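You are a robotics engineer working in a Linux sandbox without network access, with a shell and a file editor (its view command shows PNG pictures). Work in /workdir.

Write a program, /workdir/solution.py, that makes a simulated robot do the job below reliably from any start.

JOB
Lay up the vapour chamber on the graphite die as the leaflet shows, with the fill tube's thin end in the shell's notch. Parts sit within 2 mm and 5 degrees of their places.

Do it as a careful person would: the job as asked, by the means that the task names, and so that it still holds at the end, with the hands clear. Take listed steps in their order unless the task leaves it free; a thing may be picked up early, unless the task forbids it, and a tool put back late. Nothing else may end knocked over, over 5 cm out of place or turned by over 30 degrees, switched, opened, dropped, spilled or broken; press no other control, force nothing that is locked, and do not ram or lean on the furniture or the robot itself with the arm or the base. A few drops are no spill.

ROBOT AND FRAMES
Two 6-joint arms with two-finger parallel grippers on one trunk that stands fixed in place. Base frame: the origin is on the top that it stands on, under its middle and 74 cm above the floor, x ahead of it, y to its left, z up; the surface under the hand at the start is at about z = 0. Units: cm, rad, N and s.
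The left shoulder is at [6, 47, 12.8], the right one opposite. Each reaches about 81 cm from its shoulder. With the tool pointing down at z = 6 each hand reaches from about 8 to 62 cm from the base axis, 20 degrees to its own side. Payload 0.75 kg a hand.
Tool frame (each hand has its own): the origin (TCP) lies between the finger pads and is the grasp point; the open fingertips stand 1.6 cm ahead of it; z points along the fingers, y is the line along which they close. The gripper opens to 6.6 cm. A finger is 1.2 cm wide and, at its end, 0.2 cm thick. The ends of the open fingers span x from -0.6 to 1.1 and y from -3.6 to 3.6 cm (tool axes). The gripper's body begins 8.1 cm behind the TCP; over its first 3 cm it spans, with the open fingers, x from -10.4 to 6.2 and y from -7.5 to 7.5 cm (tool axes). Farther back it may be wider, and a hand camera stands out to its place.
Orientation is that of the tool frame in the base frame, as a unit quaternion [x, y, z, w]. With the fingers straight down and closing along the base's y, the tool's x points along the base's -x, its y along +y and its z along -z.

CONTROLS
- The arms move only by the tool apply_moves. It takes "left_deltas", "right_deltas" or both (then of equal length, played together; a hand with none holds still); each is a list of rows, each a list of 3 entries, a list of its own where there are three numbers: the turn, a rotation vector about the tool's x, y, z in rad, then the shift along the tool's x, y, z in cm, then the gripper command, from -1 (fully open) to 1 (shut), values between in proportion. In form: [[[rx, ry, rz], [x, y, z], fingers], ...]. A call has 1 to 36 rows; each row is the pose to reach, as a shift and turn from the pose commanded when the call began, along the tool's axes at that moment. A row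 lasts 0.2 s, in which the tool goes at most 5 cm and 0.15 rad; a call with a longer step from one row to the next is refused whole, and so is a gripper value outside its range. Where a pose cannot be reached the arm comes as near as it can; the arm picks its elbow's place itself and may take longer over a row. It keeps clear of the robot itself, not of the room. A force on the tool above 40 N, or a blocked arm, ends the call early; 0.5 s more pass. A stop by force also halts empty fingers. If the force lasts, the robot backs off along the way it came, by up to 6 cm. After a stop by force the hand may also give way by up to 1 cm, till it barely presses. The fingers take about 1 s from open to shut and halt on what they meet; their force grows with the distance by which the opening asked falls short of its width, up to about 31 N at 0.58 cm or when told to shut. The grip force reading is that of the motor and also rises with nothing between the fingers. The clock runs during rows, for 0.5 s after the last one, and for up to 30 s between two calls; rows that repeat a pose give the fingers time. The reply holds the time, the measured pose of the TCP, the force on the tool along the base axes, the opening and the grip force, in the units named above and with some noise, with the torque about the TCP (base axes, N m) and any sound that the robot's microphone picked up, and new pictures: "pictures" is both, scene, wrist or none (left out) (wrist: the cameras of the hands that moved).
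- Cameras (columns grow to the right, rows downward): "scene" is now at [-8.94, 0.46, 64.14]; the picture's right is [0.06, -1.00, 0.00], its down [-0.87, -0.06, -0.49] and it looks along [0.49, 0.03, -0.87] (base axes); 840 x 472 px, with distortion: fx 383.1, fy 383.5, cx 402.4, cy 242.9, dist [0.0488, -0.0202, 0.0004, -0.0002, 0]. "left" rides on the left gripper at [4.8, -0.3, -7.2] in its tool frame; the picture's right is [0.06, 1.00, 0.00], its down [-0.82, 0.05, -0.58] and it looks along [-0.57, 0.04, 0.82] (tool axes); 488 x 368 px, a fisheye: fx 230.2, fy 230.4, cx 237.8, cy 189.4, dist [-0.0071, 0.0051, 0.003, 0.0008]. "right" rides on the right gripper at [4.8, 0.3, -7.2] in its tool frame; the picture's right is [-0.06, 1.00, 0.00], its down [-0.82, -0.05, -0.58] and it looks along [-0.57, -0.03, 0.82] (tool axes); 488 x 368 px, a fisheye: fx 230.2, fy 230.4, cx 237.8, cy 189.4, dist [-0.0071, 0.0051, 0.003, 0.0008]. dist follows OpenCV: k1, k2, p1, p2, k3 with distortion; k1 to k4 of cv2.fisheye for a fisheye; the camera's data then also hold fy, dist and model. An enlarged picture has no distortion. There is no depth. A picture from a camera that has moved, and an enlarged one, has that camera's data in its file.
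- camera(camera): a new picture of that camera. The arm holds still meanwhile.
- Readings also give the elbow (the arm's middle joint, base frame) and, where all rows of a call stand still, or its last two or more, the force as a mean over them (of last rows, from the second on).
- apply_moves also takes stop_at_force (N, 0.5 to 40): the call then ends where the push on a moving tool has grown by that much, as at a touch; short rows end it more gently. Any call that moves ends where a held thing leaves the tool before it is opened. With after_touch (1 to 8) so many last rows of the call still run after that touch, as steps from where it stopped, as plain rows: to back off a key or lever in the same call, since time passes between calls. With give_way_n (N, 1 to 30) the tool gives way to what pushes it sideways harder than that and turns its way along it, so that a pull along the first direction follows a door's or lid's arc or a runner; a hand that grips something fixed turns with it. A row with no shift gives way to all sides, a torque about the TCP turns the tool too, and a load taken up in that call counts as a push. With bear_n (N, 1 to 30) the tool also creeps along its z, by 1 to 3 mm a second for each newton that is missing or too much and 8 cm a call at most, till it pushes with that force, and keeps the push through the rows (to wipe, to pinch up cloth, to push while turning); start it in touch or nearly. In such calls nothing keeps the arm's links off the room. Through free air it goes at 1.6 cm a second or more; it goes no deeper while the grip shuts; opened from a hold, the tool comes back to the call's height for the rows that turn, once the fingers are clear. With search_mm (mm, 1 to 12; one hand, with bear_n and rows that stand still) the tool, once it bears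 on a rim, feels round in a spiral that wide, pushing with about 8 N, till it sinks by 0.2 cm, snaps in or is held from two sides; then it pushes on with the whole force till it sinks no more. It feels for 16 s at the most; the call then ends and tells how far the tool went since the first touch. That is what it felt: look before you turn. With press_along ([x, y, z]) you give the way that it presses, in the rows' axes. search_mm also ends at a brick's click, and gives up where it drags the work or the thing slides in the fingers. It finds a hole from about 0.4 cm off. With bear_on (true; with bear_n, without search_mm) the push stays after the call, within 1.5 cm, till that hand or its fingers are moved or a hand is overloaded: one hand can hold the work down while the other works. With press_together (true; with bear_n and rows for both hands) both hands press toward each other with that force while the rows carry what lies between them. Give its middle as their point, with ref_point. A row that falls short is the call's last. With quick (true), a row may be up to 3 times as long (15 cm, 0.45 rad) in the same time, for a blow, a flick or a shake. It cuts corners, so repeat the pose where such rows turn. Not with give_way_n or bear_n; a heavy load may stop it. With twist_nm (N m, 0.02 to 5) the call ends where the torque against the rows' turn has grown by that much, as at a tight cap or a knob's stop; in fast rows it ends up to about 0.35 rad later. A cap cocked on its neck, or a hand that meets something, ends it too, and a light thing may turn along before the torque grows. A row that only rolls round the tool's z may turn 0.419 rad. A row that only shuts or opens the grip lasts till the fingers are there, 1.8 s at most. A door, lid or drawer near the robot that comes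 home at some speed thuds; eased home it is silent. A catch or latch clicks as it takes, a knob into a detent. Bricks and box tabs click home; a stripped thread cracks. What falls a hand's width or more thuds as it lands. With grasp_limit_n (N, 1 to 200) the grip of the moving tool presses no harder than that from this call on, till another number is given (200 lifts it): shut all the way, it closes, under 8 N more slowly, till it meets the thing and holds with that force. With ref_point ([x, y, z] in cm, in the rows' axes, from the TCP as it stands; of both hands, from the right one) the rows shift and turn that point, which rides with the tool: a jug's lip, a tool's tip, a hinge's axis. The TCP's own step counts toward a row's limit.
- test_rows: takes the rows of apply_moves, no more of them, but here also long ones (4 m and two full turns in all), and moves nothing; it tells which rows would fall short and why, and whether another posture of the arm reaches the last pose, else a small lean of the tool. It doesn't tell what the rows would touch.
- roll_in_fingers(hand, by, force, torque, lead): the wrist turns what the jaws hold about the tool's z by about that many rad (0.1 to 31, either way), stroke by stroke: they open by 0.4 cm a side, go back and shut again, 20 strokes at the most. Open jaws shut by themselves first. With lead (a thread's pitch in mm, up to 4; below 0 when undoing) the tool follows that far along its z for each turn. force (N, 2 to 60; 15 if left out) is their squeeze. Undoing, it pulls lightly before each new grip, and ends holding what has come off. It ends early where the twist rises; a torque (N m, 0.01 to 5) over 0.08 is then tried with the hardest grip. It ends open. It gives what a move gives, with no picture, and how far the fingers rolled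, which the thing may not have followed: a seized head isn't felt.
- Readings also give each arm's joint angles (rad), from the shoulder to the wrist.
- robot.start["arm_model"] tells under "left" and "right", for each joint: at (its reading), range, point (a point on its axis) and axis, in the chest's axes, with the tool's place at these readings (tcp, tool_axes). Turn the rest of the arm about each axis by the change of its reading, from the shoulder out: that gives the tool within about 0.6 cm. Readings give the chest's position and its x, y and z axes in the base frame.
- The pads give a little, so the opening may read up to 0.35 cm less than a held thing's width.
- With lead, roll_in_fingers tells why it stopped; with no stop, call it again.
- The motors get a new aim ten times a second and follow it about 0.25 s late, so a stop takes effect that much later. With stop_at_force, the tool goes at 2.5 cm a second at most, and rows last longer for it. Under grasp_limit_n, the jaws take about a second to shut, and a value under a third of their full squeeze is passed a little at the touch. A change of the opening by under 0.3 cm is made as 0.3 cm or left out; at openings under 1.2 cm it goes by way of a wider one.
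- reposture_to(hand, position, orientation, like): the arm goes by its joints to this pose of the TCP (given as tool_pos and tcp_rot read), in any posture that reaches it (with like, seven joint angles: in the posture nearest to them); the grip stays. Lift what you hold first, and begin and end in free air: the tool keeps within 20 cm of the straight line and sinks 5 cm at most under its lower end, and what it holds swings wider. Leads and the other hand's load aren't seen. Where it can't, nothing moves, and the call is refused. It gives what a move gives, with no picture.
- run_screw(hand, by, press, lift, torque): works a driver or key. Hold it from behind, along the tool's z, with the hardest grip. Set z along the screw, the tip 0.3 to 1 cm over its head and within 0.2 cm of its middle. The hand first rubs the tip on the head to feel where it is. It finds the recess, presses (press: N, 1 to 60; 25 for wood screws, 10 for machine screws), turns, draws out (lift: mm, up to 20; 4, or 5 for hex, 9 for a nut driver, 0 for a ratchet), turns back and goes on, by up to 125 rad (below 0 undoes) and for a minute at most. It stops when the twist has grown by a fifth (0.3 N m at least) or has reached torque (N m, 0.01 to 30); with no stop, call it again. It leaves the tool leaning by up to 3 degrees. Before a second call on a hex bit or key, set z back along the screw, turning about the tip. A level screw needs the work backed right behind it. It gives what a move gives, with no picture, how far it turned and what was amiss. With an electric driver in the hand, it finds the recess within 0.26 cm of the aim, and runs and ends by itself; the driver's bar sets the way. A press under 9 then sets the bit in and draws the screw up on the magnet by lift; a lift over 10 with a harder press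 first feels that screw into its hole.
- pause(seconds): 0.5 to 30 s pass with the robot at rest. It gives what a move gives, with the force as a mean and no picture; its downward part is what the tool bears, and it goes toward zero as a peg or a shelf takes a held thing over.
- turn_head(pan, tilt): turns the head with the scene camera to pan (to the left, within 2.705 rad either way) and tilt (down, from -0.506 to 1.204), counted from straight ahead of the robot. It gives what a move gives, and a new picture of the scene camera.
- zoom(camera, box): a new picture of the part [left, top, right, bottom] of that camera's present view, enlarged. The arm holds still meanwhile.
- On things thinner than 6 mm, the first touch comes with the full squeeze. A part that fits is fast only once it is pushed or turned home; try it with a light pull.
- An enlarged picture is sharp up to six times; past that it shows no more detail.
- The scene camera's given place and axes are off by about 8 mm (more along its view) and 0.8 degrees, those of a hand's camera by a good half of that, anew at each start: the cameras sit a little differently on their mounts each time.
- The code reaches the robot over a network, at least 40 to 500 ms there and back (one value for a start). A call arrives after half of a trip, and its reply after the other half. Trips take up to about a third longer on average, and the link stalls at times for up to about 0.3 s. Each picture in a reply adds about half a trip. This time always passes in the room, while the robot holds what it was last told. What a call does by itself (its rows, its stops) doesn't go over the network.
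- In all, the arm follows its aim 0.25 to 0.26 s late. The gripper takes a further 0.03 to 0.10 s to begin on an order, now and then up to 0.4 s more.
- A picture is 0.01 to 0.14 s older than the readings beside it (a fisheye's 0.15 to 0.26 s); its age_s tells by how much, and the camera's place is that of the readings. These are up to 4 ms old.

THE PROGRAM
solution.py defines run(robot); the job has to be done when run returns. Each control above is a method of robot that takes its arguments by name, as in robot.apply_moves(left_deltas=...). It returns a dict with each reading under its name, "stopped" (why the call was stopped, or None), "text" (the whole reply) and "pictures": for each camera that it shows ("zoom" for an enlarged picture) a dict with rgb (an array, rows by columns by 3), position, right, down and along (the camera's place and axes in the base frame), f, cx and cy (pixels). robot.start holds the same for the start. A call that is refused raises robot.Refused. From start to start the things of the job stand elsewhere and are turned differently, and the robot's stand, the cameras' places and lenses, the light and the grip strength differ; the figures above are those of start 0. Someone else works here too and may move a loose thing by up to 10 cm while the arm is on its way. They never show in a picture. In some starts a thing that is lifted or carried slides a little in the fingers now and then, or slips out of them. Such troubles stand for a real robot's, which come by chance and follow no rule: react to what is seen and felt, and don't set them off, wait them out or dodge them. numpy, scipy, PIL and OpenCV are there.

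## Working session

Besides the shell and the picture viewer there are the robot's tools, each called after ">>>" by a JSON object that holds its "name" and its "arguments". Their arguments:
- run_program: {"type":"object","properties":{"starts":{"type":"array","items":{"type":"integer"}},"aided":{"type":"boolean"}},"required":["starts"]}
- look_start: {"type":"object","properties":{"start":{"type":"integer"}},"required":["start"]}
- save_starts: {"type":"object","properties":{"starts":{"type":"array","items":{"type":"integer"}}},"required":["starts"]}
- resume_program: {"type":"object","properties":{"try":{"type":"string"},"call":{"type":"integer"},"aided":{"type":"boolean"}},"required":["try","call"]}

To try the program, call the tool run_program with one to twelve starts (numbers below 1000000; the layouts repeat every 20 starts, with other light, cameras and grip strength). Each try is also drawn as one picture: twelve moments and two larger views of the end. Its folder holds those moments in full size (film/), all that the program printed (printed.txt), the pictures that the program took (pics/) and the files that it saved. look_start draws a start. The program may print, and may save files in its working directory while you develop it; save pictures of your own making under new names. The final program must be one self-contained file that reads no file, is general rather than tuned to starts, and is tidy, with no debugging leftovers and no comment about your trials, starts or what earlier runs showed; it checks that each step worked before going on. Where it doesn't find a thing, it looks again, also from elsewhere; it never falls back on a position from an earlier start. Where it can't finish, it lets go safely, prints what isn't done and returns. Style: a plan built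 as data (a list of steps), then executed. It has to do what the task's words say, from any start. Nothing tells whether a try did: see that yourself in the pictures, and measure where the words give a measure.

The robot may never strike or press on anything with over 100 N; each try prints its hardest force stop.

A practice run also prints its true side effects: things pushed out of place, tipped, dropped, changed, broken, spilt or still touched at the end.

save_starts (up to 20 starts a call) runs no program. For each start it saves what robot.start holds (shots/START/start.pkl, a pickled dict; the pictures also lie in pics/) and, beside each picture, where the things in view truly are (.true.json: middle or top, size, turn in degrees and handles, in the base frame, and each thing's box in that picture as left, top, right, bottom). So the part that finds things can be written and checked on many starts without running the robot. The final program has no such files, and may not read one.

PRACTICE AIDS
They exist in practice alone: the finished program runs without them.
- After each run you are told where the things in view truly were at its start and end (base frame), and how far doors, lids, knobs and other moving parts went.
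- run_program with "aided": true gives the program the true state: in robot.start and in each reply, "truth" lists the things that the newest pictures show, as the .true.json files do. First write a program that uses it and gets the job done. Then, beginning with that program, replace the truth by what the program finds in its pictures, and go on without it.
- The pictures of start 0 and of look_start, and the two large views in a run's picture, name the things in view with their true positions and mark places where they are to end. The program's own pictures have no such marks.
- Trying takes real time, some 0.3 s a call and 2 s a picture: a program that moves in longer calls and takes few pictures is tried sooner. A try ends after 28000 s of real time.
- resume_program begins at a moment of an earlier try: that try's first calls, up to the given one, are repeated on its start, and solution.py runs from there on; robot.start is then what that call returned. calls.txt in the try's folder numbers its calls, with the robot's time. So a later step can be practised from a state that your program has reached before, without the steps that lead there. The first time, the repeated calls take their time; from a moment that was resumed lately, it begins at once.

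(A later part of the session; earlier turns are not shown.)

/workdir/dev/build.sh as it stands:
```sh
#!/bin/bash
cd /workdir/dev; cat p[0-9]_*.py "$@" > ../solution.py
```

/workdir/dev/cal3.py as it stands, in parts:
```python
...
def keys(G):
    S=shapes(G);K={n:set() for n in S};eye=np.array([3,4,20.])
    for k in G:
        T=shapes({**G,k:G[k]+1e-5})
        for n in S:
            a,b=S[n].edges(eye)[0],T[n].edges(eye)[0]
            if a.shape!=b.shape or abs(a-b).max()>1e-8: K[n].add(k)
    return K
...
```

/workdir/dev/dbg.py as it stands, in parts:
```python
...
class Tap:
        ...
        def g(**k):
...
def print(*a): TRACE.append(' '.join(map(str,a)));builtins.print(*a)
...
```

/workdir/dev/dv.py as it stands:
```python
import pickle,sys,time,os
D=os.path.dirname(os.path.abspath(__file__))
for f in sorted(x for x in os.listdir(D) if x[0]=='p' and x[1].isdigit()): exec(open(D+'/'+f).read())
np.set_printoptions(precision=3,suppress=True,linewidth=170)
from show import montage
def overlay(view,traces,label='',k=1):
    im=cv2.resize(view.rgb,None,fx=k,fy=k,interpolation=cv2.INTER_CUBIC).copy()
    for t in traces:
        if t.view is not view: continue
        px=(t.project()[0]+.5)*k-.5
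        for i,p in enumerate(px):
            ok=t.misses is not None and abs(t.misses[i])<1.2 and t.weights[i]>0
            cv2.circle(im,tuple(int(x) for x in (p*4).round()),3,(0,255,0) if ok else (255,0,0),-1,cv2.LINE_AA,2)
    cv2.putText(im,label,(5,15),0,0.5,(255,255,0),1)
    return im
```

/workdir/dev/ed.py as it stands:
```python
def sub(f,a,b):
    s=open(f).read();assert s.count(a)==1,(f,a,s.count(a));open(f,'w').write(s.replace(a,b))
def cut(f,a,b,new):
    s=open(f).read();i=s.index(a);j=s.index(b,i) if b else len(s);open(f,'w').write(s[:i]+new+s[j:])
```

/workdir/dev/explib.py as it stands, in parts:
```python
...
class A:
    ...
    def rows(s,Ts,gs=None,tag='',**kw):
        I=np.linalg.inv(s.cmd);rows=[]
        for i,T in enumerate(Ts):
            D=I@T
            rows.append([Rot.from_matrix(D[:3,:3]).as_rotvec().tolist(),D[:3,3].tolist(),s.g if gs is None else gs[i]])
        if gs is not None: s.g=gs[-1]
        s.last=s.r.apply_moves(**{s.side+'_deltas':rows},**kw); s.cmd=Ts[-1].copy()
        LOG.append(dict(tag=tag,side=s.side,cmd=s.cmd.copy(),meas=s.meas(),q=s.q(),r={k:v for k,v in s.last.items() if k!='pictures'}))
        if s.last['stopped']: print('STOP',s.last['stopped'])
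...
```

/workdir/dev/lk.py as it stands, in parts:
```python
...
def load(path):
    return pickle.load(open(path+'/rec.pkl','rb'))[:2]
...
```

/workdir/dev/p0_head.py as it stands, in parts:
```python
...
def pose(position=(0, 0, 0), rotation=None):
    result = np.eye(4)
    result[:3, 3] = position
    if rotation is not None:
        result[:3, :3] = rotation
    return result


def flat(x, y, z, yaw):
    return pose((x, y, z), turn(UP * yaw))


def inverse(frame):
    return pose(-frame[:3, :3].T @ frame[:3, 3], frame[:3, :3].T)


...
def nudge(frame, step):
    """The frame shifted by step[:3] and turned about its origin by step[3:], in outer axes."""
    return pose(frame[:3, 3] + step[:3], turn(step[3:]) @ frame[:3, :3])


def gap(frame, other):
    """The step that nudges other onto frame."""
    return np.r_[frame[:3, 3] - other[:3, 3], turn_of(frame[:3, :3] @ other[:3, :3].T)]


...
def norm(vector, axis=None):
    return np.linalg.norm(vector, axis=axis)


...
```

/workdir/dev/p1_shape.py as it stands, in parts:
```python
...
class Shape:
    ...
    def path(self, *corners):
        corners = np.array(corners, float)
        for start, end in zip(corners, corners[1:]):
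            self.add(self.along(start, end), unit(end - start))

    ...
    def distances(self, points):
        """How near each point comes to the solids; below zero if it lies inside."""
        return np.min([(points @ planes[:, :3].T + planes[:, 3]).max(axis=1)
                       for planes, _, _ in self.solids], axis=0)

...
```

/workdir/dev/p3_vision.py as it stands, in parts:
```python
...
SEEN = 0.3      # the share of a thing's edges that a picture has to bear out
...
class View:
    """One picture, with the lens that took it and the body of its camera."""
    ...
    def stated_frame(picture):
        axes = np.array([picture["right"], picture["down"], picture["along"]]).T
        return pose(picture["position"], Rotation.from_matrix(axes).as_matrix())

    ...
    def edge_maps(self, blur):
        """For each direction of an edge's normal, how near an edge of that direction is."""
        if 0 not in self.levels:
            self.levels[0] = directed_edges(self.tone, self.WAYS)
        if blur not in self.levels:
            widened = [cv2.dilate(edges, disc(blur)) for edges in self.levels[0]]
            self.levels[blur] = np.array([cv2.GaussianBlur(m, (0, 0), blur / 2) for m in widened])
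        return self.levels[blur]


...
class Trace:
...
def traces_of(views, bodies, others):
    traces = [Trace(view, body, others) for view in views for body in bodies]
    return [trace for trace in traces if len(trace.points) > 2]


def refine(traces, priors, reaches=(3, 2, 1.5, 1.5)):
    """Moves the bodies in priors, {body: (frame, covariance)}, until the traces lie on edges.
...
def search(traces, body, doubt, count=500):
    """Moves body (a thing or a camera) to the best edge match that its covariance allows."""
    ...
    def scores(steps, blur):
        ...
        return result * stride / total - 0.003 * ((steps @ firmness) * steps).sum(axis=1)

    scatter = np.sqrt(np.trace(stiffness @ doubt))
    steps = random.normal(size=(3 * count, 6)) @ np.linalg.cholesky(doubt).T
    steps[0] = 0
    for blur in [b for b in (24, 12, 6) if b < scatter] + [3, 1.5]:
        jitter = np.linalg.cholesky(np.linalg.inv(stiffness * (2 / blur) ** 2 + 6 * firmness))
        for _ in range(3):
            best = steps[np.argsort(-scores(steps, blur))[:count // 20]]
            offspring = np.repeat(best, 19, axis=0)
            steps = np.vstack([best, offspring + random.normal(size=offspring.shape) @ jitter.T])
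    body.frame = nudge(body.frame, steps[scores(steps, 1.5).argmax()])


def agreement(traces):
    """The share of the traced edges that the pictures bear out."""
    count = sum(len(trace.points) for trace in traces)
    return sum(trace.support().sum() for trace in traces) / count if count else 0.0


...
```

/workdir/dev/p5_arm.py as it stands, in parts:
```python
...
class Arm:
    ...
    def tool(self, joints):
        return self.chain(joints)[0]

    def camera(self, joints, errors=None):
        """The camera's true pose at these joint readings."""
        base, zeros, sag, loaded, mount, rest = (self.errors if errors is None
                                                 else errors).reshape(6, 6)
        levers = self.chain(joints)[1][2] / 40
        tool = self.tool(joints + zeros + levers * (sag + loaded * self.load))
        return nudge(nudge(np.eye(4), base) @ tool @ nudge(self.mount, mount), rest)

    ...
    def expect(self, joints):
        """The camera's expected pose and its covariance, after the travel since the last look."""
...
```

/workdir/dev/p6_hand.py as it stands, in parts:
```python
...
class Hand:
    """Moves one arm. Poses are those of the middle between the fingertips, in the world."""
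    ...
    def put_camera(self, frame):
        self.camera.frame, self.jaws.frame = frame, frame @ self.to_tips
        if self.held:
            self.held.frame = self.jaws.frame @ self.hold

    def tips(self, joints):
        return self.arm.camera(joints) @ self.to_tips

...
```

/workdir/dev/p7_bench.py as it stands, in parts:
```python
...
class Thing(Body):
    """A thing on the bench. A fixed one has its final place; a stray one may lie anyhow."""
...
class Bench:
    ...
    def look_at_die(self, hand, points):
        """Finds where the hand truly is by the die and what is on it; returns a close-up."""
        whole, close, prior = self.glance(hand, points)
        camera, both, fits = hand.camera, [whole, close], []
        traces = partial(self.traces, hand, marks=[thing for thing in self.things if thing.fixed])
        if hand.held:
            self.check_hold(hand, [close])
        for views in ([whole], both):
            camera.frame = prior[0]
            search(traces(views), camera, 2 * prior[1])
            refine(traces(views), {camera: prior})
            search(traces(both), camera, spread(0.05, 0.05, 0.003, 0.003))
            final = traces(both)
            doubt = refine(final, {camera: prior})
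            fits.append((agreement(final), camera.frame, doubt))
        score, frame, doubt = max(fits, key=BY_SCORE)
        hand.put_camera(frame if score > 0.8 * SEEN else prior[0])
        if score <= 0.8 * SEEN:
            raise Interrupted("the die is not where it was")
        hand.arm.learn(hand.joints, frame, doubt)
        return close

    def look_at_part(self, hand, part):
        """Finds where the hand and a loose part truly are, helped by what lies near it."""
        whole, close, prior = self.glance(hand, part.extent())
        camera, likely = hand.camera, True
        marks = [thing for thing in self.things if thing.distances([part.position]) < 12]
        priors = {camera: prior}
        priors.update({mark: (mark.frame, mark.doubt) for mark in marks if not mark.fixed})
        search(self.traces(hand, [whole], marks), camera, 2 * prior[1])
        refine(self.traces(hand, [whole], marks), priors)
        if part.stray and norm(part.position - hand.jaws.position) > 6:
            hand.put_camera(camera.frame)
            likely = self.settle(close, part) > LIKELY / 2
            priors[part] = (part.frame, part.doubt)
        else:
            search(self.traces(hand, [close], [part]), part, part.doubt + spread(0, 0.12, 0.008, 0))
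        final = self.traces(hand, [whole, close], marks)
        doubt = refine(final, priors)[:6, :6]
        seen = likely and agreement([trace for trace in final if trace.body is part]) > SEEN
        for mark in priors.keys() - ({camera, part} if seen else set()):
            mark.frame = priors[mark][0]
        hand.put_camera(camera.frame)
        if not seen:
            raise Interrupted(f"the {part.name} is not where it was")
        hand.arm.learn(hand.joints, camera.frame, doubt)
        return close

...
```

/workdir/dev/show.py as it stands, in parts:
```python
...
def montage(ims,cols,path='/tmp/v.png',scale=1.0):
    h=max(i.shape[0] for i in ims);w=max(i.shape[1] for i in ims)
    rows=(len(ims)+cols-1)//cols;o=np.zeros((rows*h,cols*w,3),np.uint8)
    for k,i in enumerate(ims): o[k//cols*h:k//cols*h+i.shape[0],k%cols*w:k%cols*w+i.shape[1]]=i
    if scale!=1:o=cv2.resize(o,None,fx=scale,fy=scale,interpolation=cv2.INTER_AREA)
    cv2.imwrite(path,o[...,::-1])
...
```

```bash
cd /workdir/dev; export OMP_NUM_THREADS=1 OPENBLAS_NUM_THREADS=1; cat > w1.py <<'E'
from dv import *
s,a,b,c=pickle.load(open('../runs/025_start33/rec.pkl','rb'))
st=dict(s);st['pictures']=dict(s['pictures']);print(s['pictures'].keys())
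st['pictures']['right']=b['pictures']['right']
for k in a:
    if k.startswith('right_'): st[k]=a[k]
class R: start=st
h=Hand(R,'right')
print('nominal tips',h.jaws.position)
things=[Thing('die',flat(29.98,-.05,0,np.radians(-89.4))),Thing('weight',flat(37.7,-7.44,0,0)),Thing('block',flat(39.48,-20.51,.27,np.radians(85.4)),True),Thing('sheet',flat(30.02,-.06,4.2,np.radians(90.7)),True),Thing('shell',flat(30,-.09,3.4,np.radians(-89.4)),True)]
for t in things[3:]: t.fixed=True
part=things[2]
marks=[t for t in things if t.distances([part.position])<12];print([m.name for m in marks])
whole=View(b['pictures']['right'],h.camera);camera=h.camera
def tr(): 
    h.put_camera(camera.frame);return traces_of([whole],marks,things+[h.jaws])
# a well-fitted pose first
prior=h.arm.expect(h.joints);camera.frame=prior[0]
t=traces_of([whole],[part],things+[h.jaws]);search(t,camera,prior[1]*.5);refine(traces_of([whole],[part],things+[h.jaws]),{camera:prior});h.put_camera(camera.frame)
good=camera.frame;print('good',h.jaws.position,gap(good,prior[0]))
ims=[]
rng=np.random.default_rng(1)
for k in range(12):
    p0=nudge(good,rng.normal(size=6)*[.3,.3,.3,.01,.01,.01]);camera.frame=p0;pr=(p0,prior[1])
    priors={camera:pr};old={m:m.frame for m in marks}
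    priors.update({m:(m.frame,m.doubt) for m in marks if not m.fixed})
    t=tr();search(t,camera,2*pr[1]);g1=gap(camera.frame,good)
    t=tr();refine(t,priors);g=gap(camera.frame,p0)
    print(k,[(x.body.name,len(x.points),round(agreement([x]),2)) for x in t],g1,'maha %.1f'%np.sqrt(g@np.linalg.inv(pr[1])@g))
    ims.append(overlay(whole,t,str(k)))
    for m in marks: m.frame=old[m]
montage(ims[:6],3)
E
python3 w1.py; cat show.py
```

```text
dict_keys([])
nominal tips [ 39.339 -20.521  11.91 ]
['die', 'weight', 'block']
good [ 37.67  -20.736  10.731] [-1.767 -0.342 -0.893 -0.022  0.036  0.009]
0 [('die', 125, np.float64(0.15))] [-1.6   -1.774  1.246  0.     0.055 -0.075] maha 1.0
1 [('die', 63, np.float64(0.29))] [-1.18  -0.644 -0.331 -0.017 -0.021 -0.06 ] maha 0.8
2 [('die', 63, np.float64(0.27))] [-1.454 -1.172 -0.113 -0.02  -0.021 -0.078] maha 0.7
3 [('die', 62, np.float64(0.27))] [-0.941 -0.829 -0.501 -0.018  0.005 -0.056] maha 0.8
4 [('die', 70, np.float64(0.32)), ('block', 90, np.float64(0.04))] [ 2.012 -2.052  0.131 -0.016 -0.024  0.01 ] maha 2.2
5 [('die', 127, np.float64(0.18)), ('block', 42, np.float64(0.22))] [ 0.637 -6.466  1.485  0.021  0.068 -0.066] maha 4.1
6 [('die', 66, np.float64(0.3))] [-1.366 -1.363 -0.515  0.003 -0.036 -0.078] maha 0.8
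7 [('die', 128, np.float64(0.16))] [-1.713 -2.634  1.412 -0.001  0.068 -0.092] maha 1.3
8 [('die', 128, np.float64(0.15))] [-1.681 -1.996  1.475 -0.006  0.059 -0.081] maha 1.4
9 [('die', 39, np.float64(0.38)), ('block', 37, np.float64(0.34))] [-0.122 -1.093  0.685 -0.049 -0.012  0.054] maha 1.9
10 [('die', 63, np.float64(0.29))] [-1.422 -1.366 -0.448  0.003 -0.038 -0.074] maha 0.4
11 [('die', 64, np.float64(0.29))] [-1.075 -0.903 -0.648  0.    -0.023 -0.06 ] maha 0.6
import pickle,sys,cv2,numpy as np
def montage(ims,cols,path='/tmp/v.png',scale=1.0):
    h=max(i.shape[0] for i in ims);w=max(i.shape[1] for i in ims)
    rows=(len(ims)+cols-1)//cols;o=np.zeros((rows*h,cols*w,3),np.uint8)
    for k,i in enumerate(ims): o[k//cols*h:k//cols*h+i.shape[0],k%cols*w:k%cols*w+i.shape[1]]=i
    if scale!=1:o=cv2.resize(o,None,fx=scale,fy=scale,interpolation=cv2.INTER_AREA)
    cv2.imwrite(path,o[...,::-1])
if __name__=='__main__':
    LOG,P=pickle.load(open(sys.argv[1]+'/log.pkl','rb'));D={t:c for t,c,r in P}
    ims=[]
    for t in sys.argv[3:]:
        i=D[t]['rgb'].copy();cv2.putText(i,t,(5,15),0,0.5,(255,255,0),1);ims.append(i)
    montage(ims,int(sys.argv[2]))
```

```bash
cd /workdir/dev; export OMP_NUM_THREADS=1 OPENBLAS_NUM_THREADS=1; python3 - <<'E'
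from ed import *
sub('w1.py',"print('nominal tips'","h.arm.mount=inverse(h.arm.tool(h.joints))@View.stated_frame(b['pictures']['right']);h.to_tips=inverse(h.arm.mount)@pose((.3,0,1.6));h.put_camera(h.arm.camera(h.joints));print(h.arm.mount[:3,3])\nprint('nominal tips'")
E
python3 w1.py
```

```text
dict_keys([])
[ 4.933  0.302 -7.223]
nominal tips [ 39.339 -20.521  11.91 ]
['die', 'weight', 'block']
good [ 39.932 -21.204  11.487] [ 0.425 -0.307 -0.595 -0.039 -0.003  0.03 ]
0 [('die', 22, np.float64(0.67)), ('block', 187, np.float64(0.59))] [ 0.348  0.69  -0.415 -0.039  0.016 -0.011] maha 1.0
1 [('die', 18, np.float64(0.69)), ('block', 182, np.float64(0.61))] [-0.38   0.678 -0.22  -0.038 -0.02   0.001] maha 1.2
2 [('block', 83, np.float64(0.22))] [-5.506 -9.363 -4.275 -0.105  0.123  0.047] maha 6.7
3 [('die', 22, np.float64(0.69)), ('block', 185, np.float64(0.61))] [-0.099  0.56  -0.308 -0.032 -0.006 -0.01 ] maha 1.4
4 [('block', 75, np.float64(0.18))] [ -5.438 -10.703  -4.305  -0.096   0.137   0.045] maha 6.9
5 [('die', 26, np.float64(0.31)), ('block', 183, np.float64(0.61))] [ 0.068 -0.02   0.023 -0.001  0.002 -0.006] maha 1.1
6 [('block', 82, np.float64(0.21))] [-5.562 -9.058 -4.212 -0.122  0.121  0.041] maha 6.5
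7 [('block', 79, np.float64(0.23))] [-5.588 -8.915 -3.905 -0.139  0.123  0.042] maha 6.7
8 [('die', 22, np.float64(0.67)), ('block', 184, np.float64(0.6))] [-0.017  0.602 -0.266 -0.034 -0.004 -0.007] maha 1.0
9 [('block', 86, np.float64(0.22))] [-5.884 -9.611 -4.701 -0.091  0.09   0.049] maha 6.8
10 [('block', 82, np.float64(0.21))] [-5.687 -9.136 -4.273 -0.119  0.116  0.034] maha 6.7
11 [('block', 128, np.float64(0.26))] [-5.035 -6.252 -4.379 -0.096  0.139  0.041] maha 5.5
```

View /tmp/v.png

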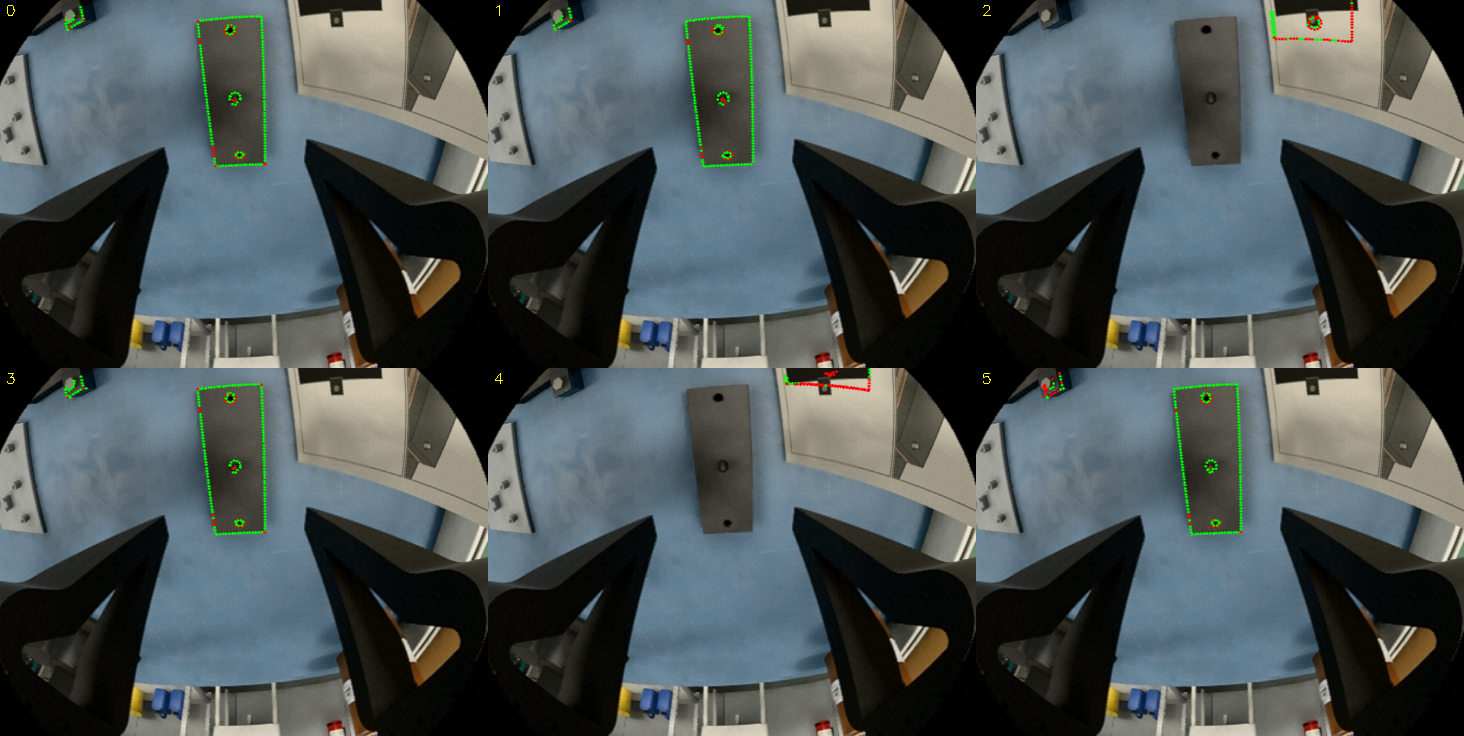

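```bash
cd /workdir/dev; export OMP_NUM_THREADS=1 OPENBLAS_NUM_THREADS=1; mkdir -p old/c8; cp p[0-9]_*.py old/c8/; python3 - <<'E'
from ed import *
sub('p3_vision.py','''            self.levels[blur] = np.array([cv2.GaussianBlur(m, (0, 0), blur / 2) for m in widened])
''','''            maps = np.array([cv2.GaussianBlur(m, (0, 0), blur / 2) for m in widened])
            # The border stands for all that lies outside the picture, so it must favour nothing.
            maps[:, [0, -1]] = maps[:, :, [0, -1]] = maps.mean()
            self.levels[blur] = maps
''')
E
echo border only; python3 w1.py | tail -12
python3 - <<'E'
from ed import *
sub('p3_vision.py','''            best = steps[np.argsort(-scores(steps, blur))[:count // 20]]
''','''            best = steps[np.argsort(-scores(steps, blur))[:count // 20]]
            best[-1] = 0
''')
E
echo both; python3 w1.py | tail -12; ls -la ../runs/*/rec.pkl | tail; cat t2.py | head -30
```

```text
border only
0 [('die', 21, np.float64(0.69)), ('block', 182, np.float64(0.6))] [-0.361  0.359 -0.113 -0.021 -0.022 -0.006] maha 1.1
1 [('die', 21, np.float64(0.72)), ('block', 184, np.float64(0.61))] [-0.024  0.642 -0.309 -0.036 -0.003 -0.007] maha 1.2
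2 [('die', 20, np.float64(0.72)), ('block', 184, np.float64(0.61))] [-0.313  0.56  -0.327 -0.032 -0.017 -0.003] maha 1.2
3 [('die', 19, np.float64(0.69)), ('block', 183, np.float64(0.6))] [-0.17   0.812 -0.434 -0.046 -0.008  0.001] maha 1.4
4 [('die', 22, np.float64(0.73)), ('block', 185, np.float64(0.61))] [-0.218  0.545 -0.145 -0.029 -0.012 -0.005] maha 1.3
5 [('die', 21, np.float64(0.68)), ('block', 187, np.float64(0.61))] [-0.032  0.649 -0.375 -0.036 -0.001 -0.005] maha 1.7
6 [('die', 20, np.float64(0.73)), ('block', 184, np.float64(0.61))] [-0.609  0.52  -0.173 -0.029 -0.034 -0.004] maha 1.0
7 [('die', 21, np.float64(0.72)), ('block', 181, np.float64(0.61))] [-0.659  0.084 -0.008 -0.005 -0.038 -0.005] maha 1.1
8 [('die', 20, np.float64(0.7)), ('block', 183, np.float64(0.61))] [-0.225  0.429 -0.293 -0.027 -0.014 -0.008] maha 1.0
9 [('die', 22, np.float64(0.7)), ('block', 184, np.float64(0.61))] [-0.681  0.089 -0.029 -0.005 -0.039 -0.007] maha 1.1
10 [('die', 20, np.float64(0.7)), ('block', 184, np.float64(0.61))] [-0.356  0.448 -0.278 -0.025 -0.021 -0.001] maha 0.9
11 [('die', 21, np.float64(0.72)), ('block', 185, np.float64(0.59))] [-0.425  0.495 -0.195 -0.028 -0.024 -0.005] maha 1.3
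both
0 [('die', 23, np.float64(0.68)), ('block', 183, np.float64(0.6))] [ 0.001  0.619 -0.234 -0.033 -0.003 -0.01 ] maha 1.1
1 [('die', 21, np.float64(0.72)), ('block', 182, np.float64(0.6))] [-0.421  0.267 -0.057 -0.016 -0.023 -0.004] maha 1.2
2 [('die', 20, np.float64(0.71)), ('block', 183, np.float64(0.61))] [-0.563  0.322 -0.163 -0.018 -0.031 -0.003] maha 1.2
3 [('die', 22, np.float64(0.7)), ('block', 184, np.float64(0.6))] [-0.279  0.357 -0.166 -0.019 -0.018 -0.011] maha 1.4
4 [('die', 23, np.float64(0.39)), ('block', 183, np.float64(0.61))] [-0.878 -0.126  0.176  0.005 -0.048 -0.007] maha 0.8
5 [('die', 21, np.float64(0.72)), ('block', 183, np.float64(0.61))] [-0.379  0.495 -0.237 -0.027 -0.024 -0.009] maha 1.7
6 [('die', 20, np.float64(0.73)), ('block', 185, np.float64(0.6))] [-0.669  0.247 -0.161 -0.014 -0.039 -0.006] maha 1.0
7 [('die', 22, np.float64(0.44)), ('block', 185, np.float64(0.6))] [-0.423  0.213 -0.104 -0.012 -0.022 -0.001] maha 0.6
8 [('die', 20, np.float64(0.72)), ('block', 183, np.float64(0.6))] [-0.747  0.546 -0.093 -0.03  -0.042 -0.006] maha 1.0
9 [('die', 22, np.float64(0.74)), ('block', 184, np.float64(0.61))] [-0.372  0.304 -0.185 -0.017 -0.022 -0.008] maha 1.1
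10 [('die', 21, np.float64(0.7)), ('block', 184, np.float64(0.6))] [-0.038  0.55  -0.369 -0.031 -0.003 -0.008] maha 0.9
11 [('die', 23, np.float64(0.74)), ('block', 184, np.float64(0.6))] [-0.131  0.441 -0.174 -0.026 -0.01  -0.013] maha 1.3
-rw-r--r-- 1 agent agent 22203019 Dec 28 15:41 ../runs/008_start0/rec.pkl
-rw-r--r-- 1 agent agent  7064230 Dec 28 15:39 ../runs/008_start7/rec.pkl
-rw-r--r-- 1 agent agent  2801052 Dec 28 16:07 ../runs/010_start0/rec.pkl
-rw-r--r-- 1 agent agent  2801564 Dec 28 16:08 ../runs/010_start5/rec.pkl
-rw-r--r-- 1 agent agent 32163516 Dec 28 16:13 ../runs/011_start0/rec.pkl
-rw-r--r-- 1 agent agent 32182750 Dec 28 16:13 ../runs/011_start5/rec.pkl
-rw-r--r-- 1 agent agent 34674918 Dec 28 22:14 ../runs/018_start10/rec.pkl
-rw-r--r-- 1 agent agent  1743614 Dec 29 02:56 ../runs/025_start33/rec.pkl
from dv import *
L=pickle.load(open('lay.pkl','rb'))
class R: pass
for s in range(int(sys.argv[1]),int(sys.argv[2])):
    r=R();r.start=pickle.load(open(f'../shots/{s}/start.pkl','rb'));b=Bench(r);b.eye.frame=L[s]['eye']
    v=View(r.start['pictures']['scene'],b.eye)
    b.things=[Thing('die',L[s]['die'])]+[Thing(n,f) for n,f in L[s]['things']];o=[];t0=time.time()
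    G=Ground(v,b.colour,[t for t in b.things if t.name not in PARTS])
    bad=[t.name for t in b.things if t.name in PARTS and G.clutter(t.underside())>0]
    b.ground=Ground(v,b.colour,b.things)
    for st in PLAN:
        n=st.part;p=[t for t in b.named(n) if not t.fixed][0];seat=b.named(st.on)[0].frame@pose(st.seat)
        try:
            g=choose_grasp(b,st,p,seat,0);A=p.frame@g.at_pick@g.tips;B=seat@g.at_seat@g.tips
            o.append('%s %s %.1f %d/%d c%.2f/%.2f'%(n[:2],g.hand.side[0],g.cost,np.degrees(np.arccos(-A[2,2].clip(-1,1))),np.degrees(np.arccos(-B[2,2].clip(-1,1))),b.ground.clutter(apply(A,GRIPPER_BODY)),b.ground.clutter(apply(B,GRIPPER_BODY))))
        except Interrupted as e: o.append(n+' NONE')
        p.frame=seat;p.fixed=True
    print(s,bad,'|'.join(o).replace(' c0.00/0.00','').replace(' 0/0',''),'%.0fs'%(time.time()-t0),flush=True)
```

```bash
cd /workdir/dev; export OMP_NUM_THREADS=1 OPENBLAS_NUM_THREADS=1; python3 - <<'E'
from ed import *
sub('p3_vision.py','''            best[-1] = 0
''','''            best[-1] = 0    # the starting pose keeps its chance in every round
''')
sub('p6_hand.py','''    def tips(self, joints):
''','''    def is_credible(self):
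        """Whether the camera's fitted place is one that the joint readings allow."""
        return norm(gap(self.camera.frame, self.arm.camera(self.joints))[:3]) < 6

    def tips(self, joints):
''')
sub('p7_bench.py','''            fits.append((agreement(final), camera.frame, doubt))
''','''            fits.append((agreement(final) * hand.is_credible(), camera.frame, doubt))
''')
sub('p7_bench.py','''        seen = likely and agreement([trace for trace in final if trace.body is part]) > SEEN
''','''        seen = (likely and hand.is_credible()
                and agreement([trace for trace in final if trace.body is part]) > SEEN)
''')
E
awk 'length>100' p[0-9]_*.py; ./build.sh dbg.py; python3 -c "
import sys;sys.path.insert(0,'/workdir');import solution;print('ok')"; rm -rf /workdir/__pycache__; df -h /workdir | tail -1
```

```text
ok
/dev/vda        252G  1.8G   80G   3% /
```

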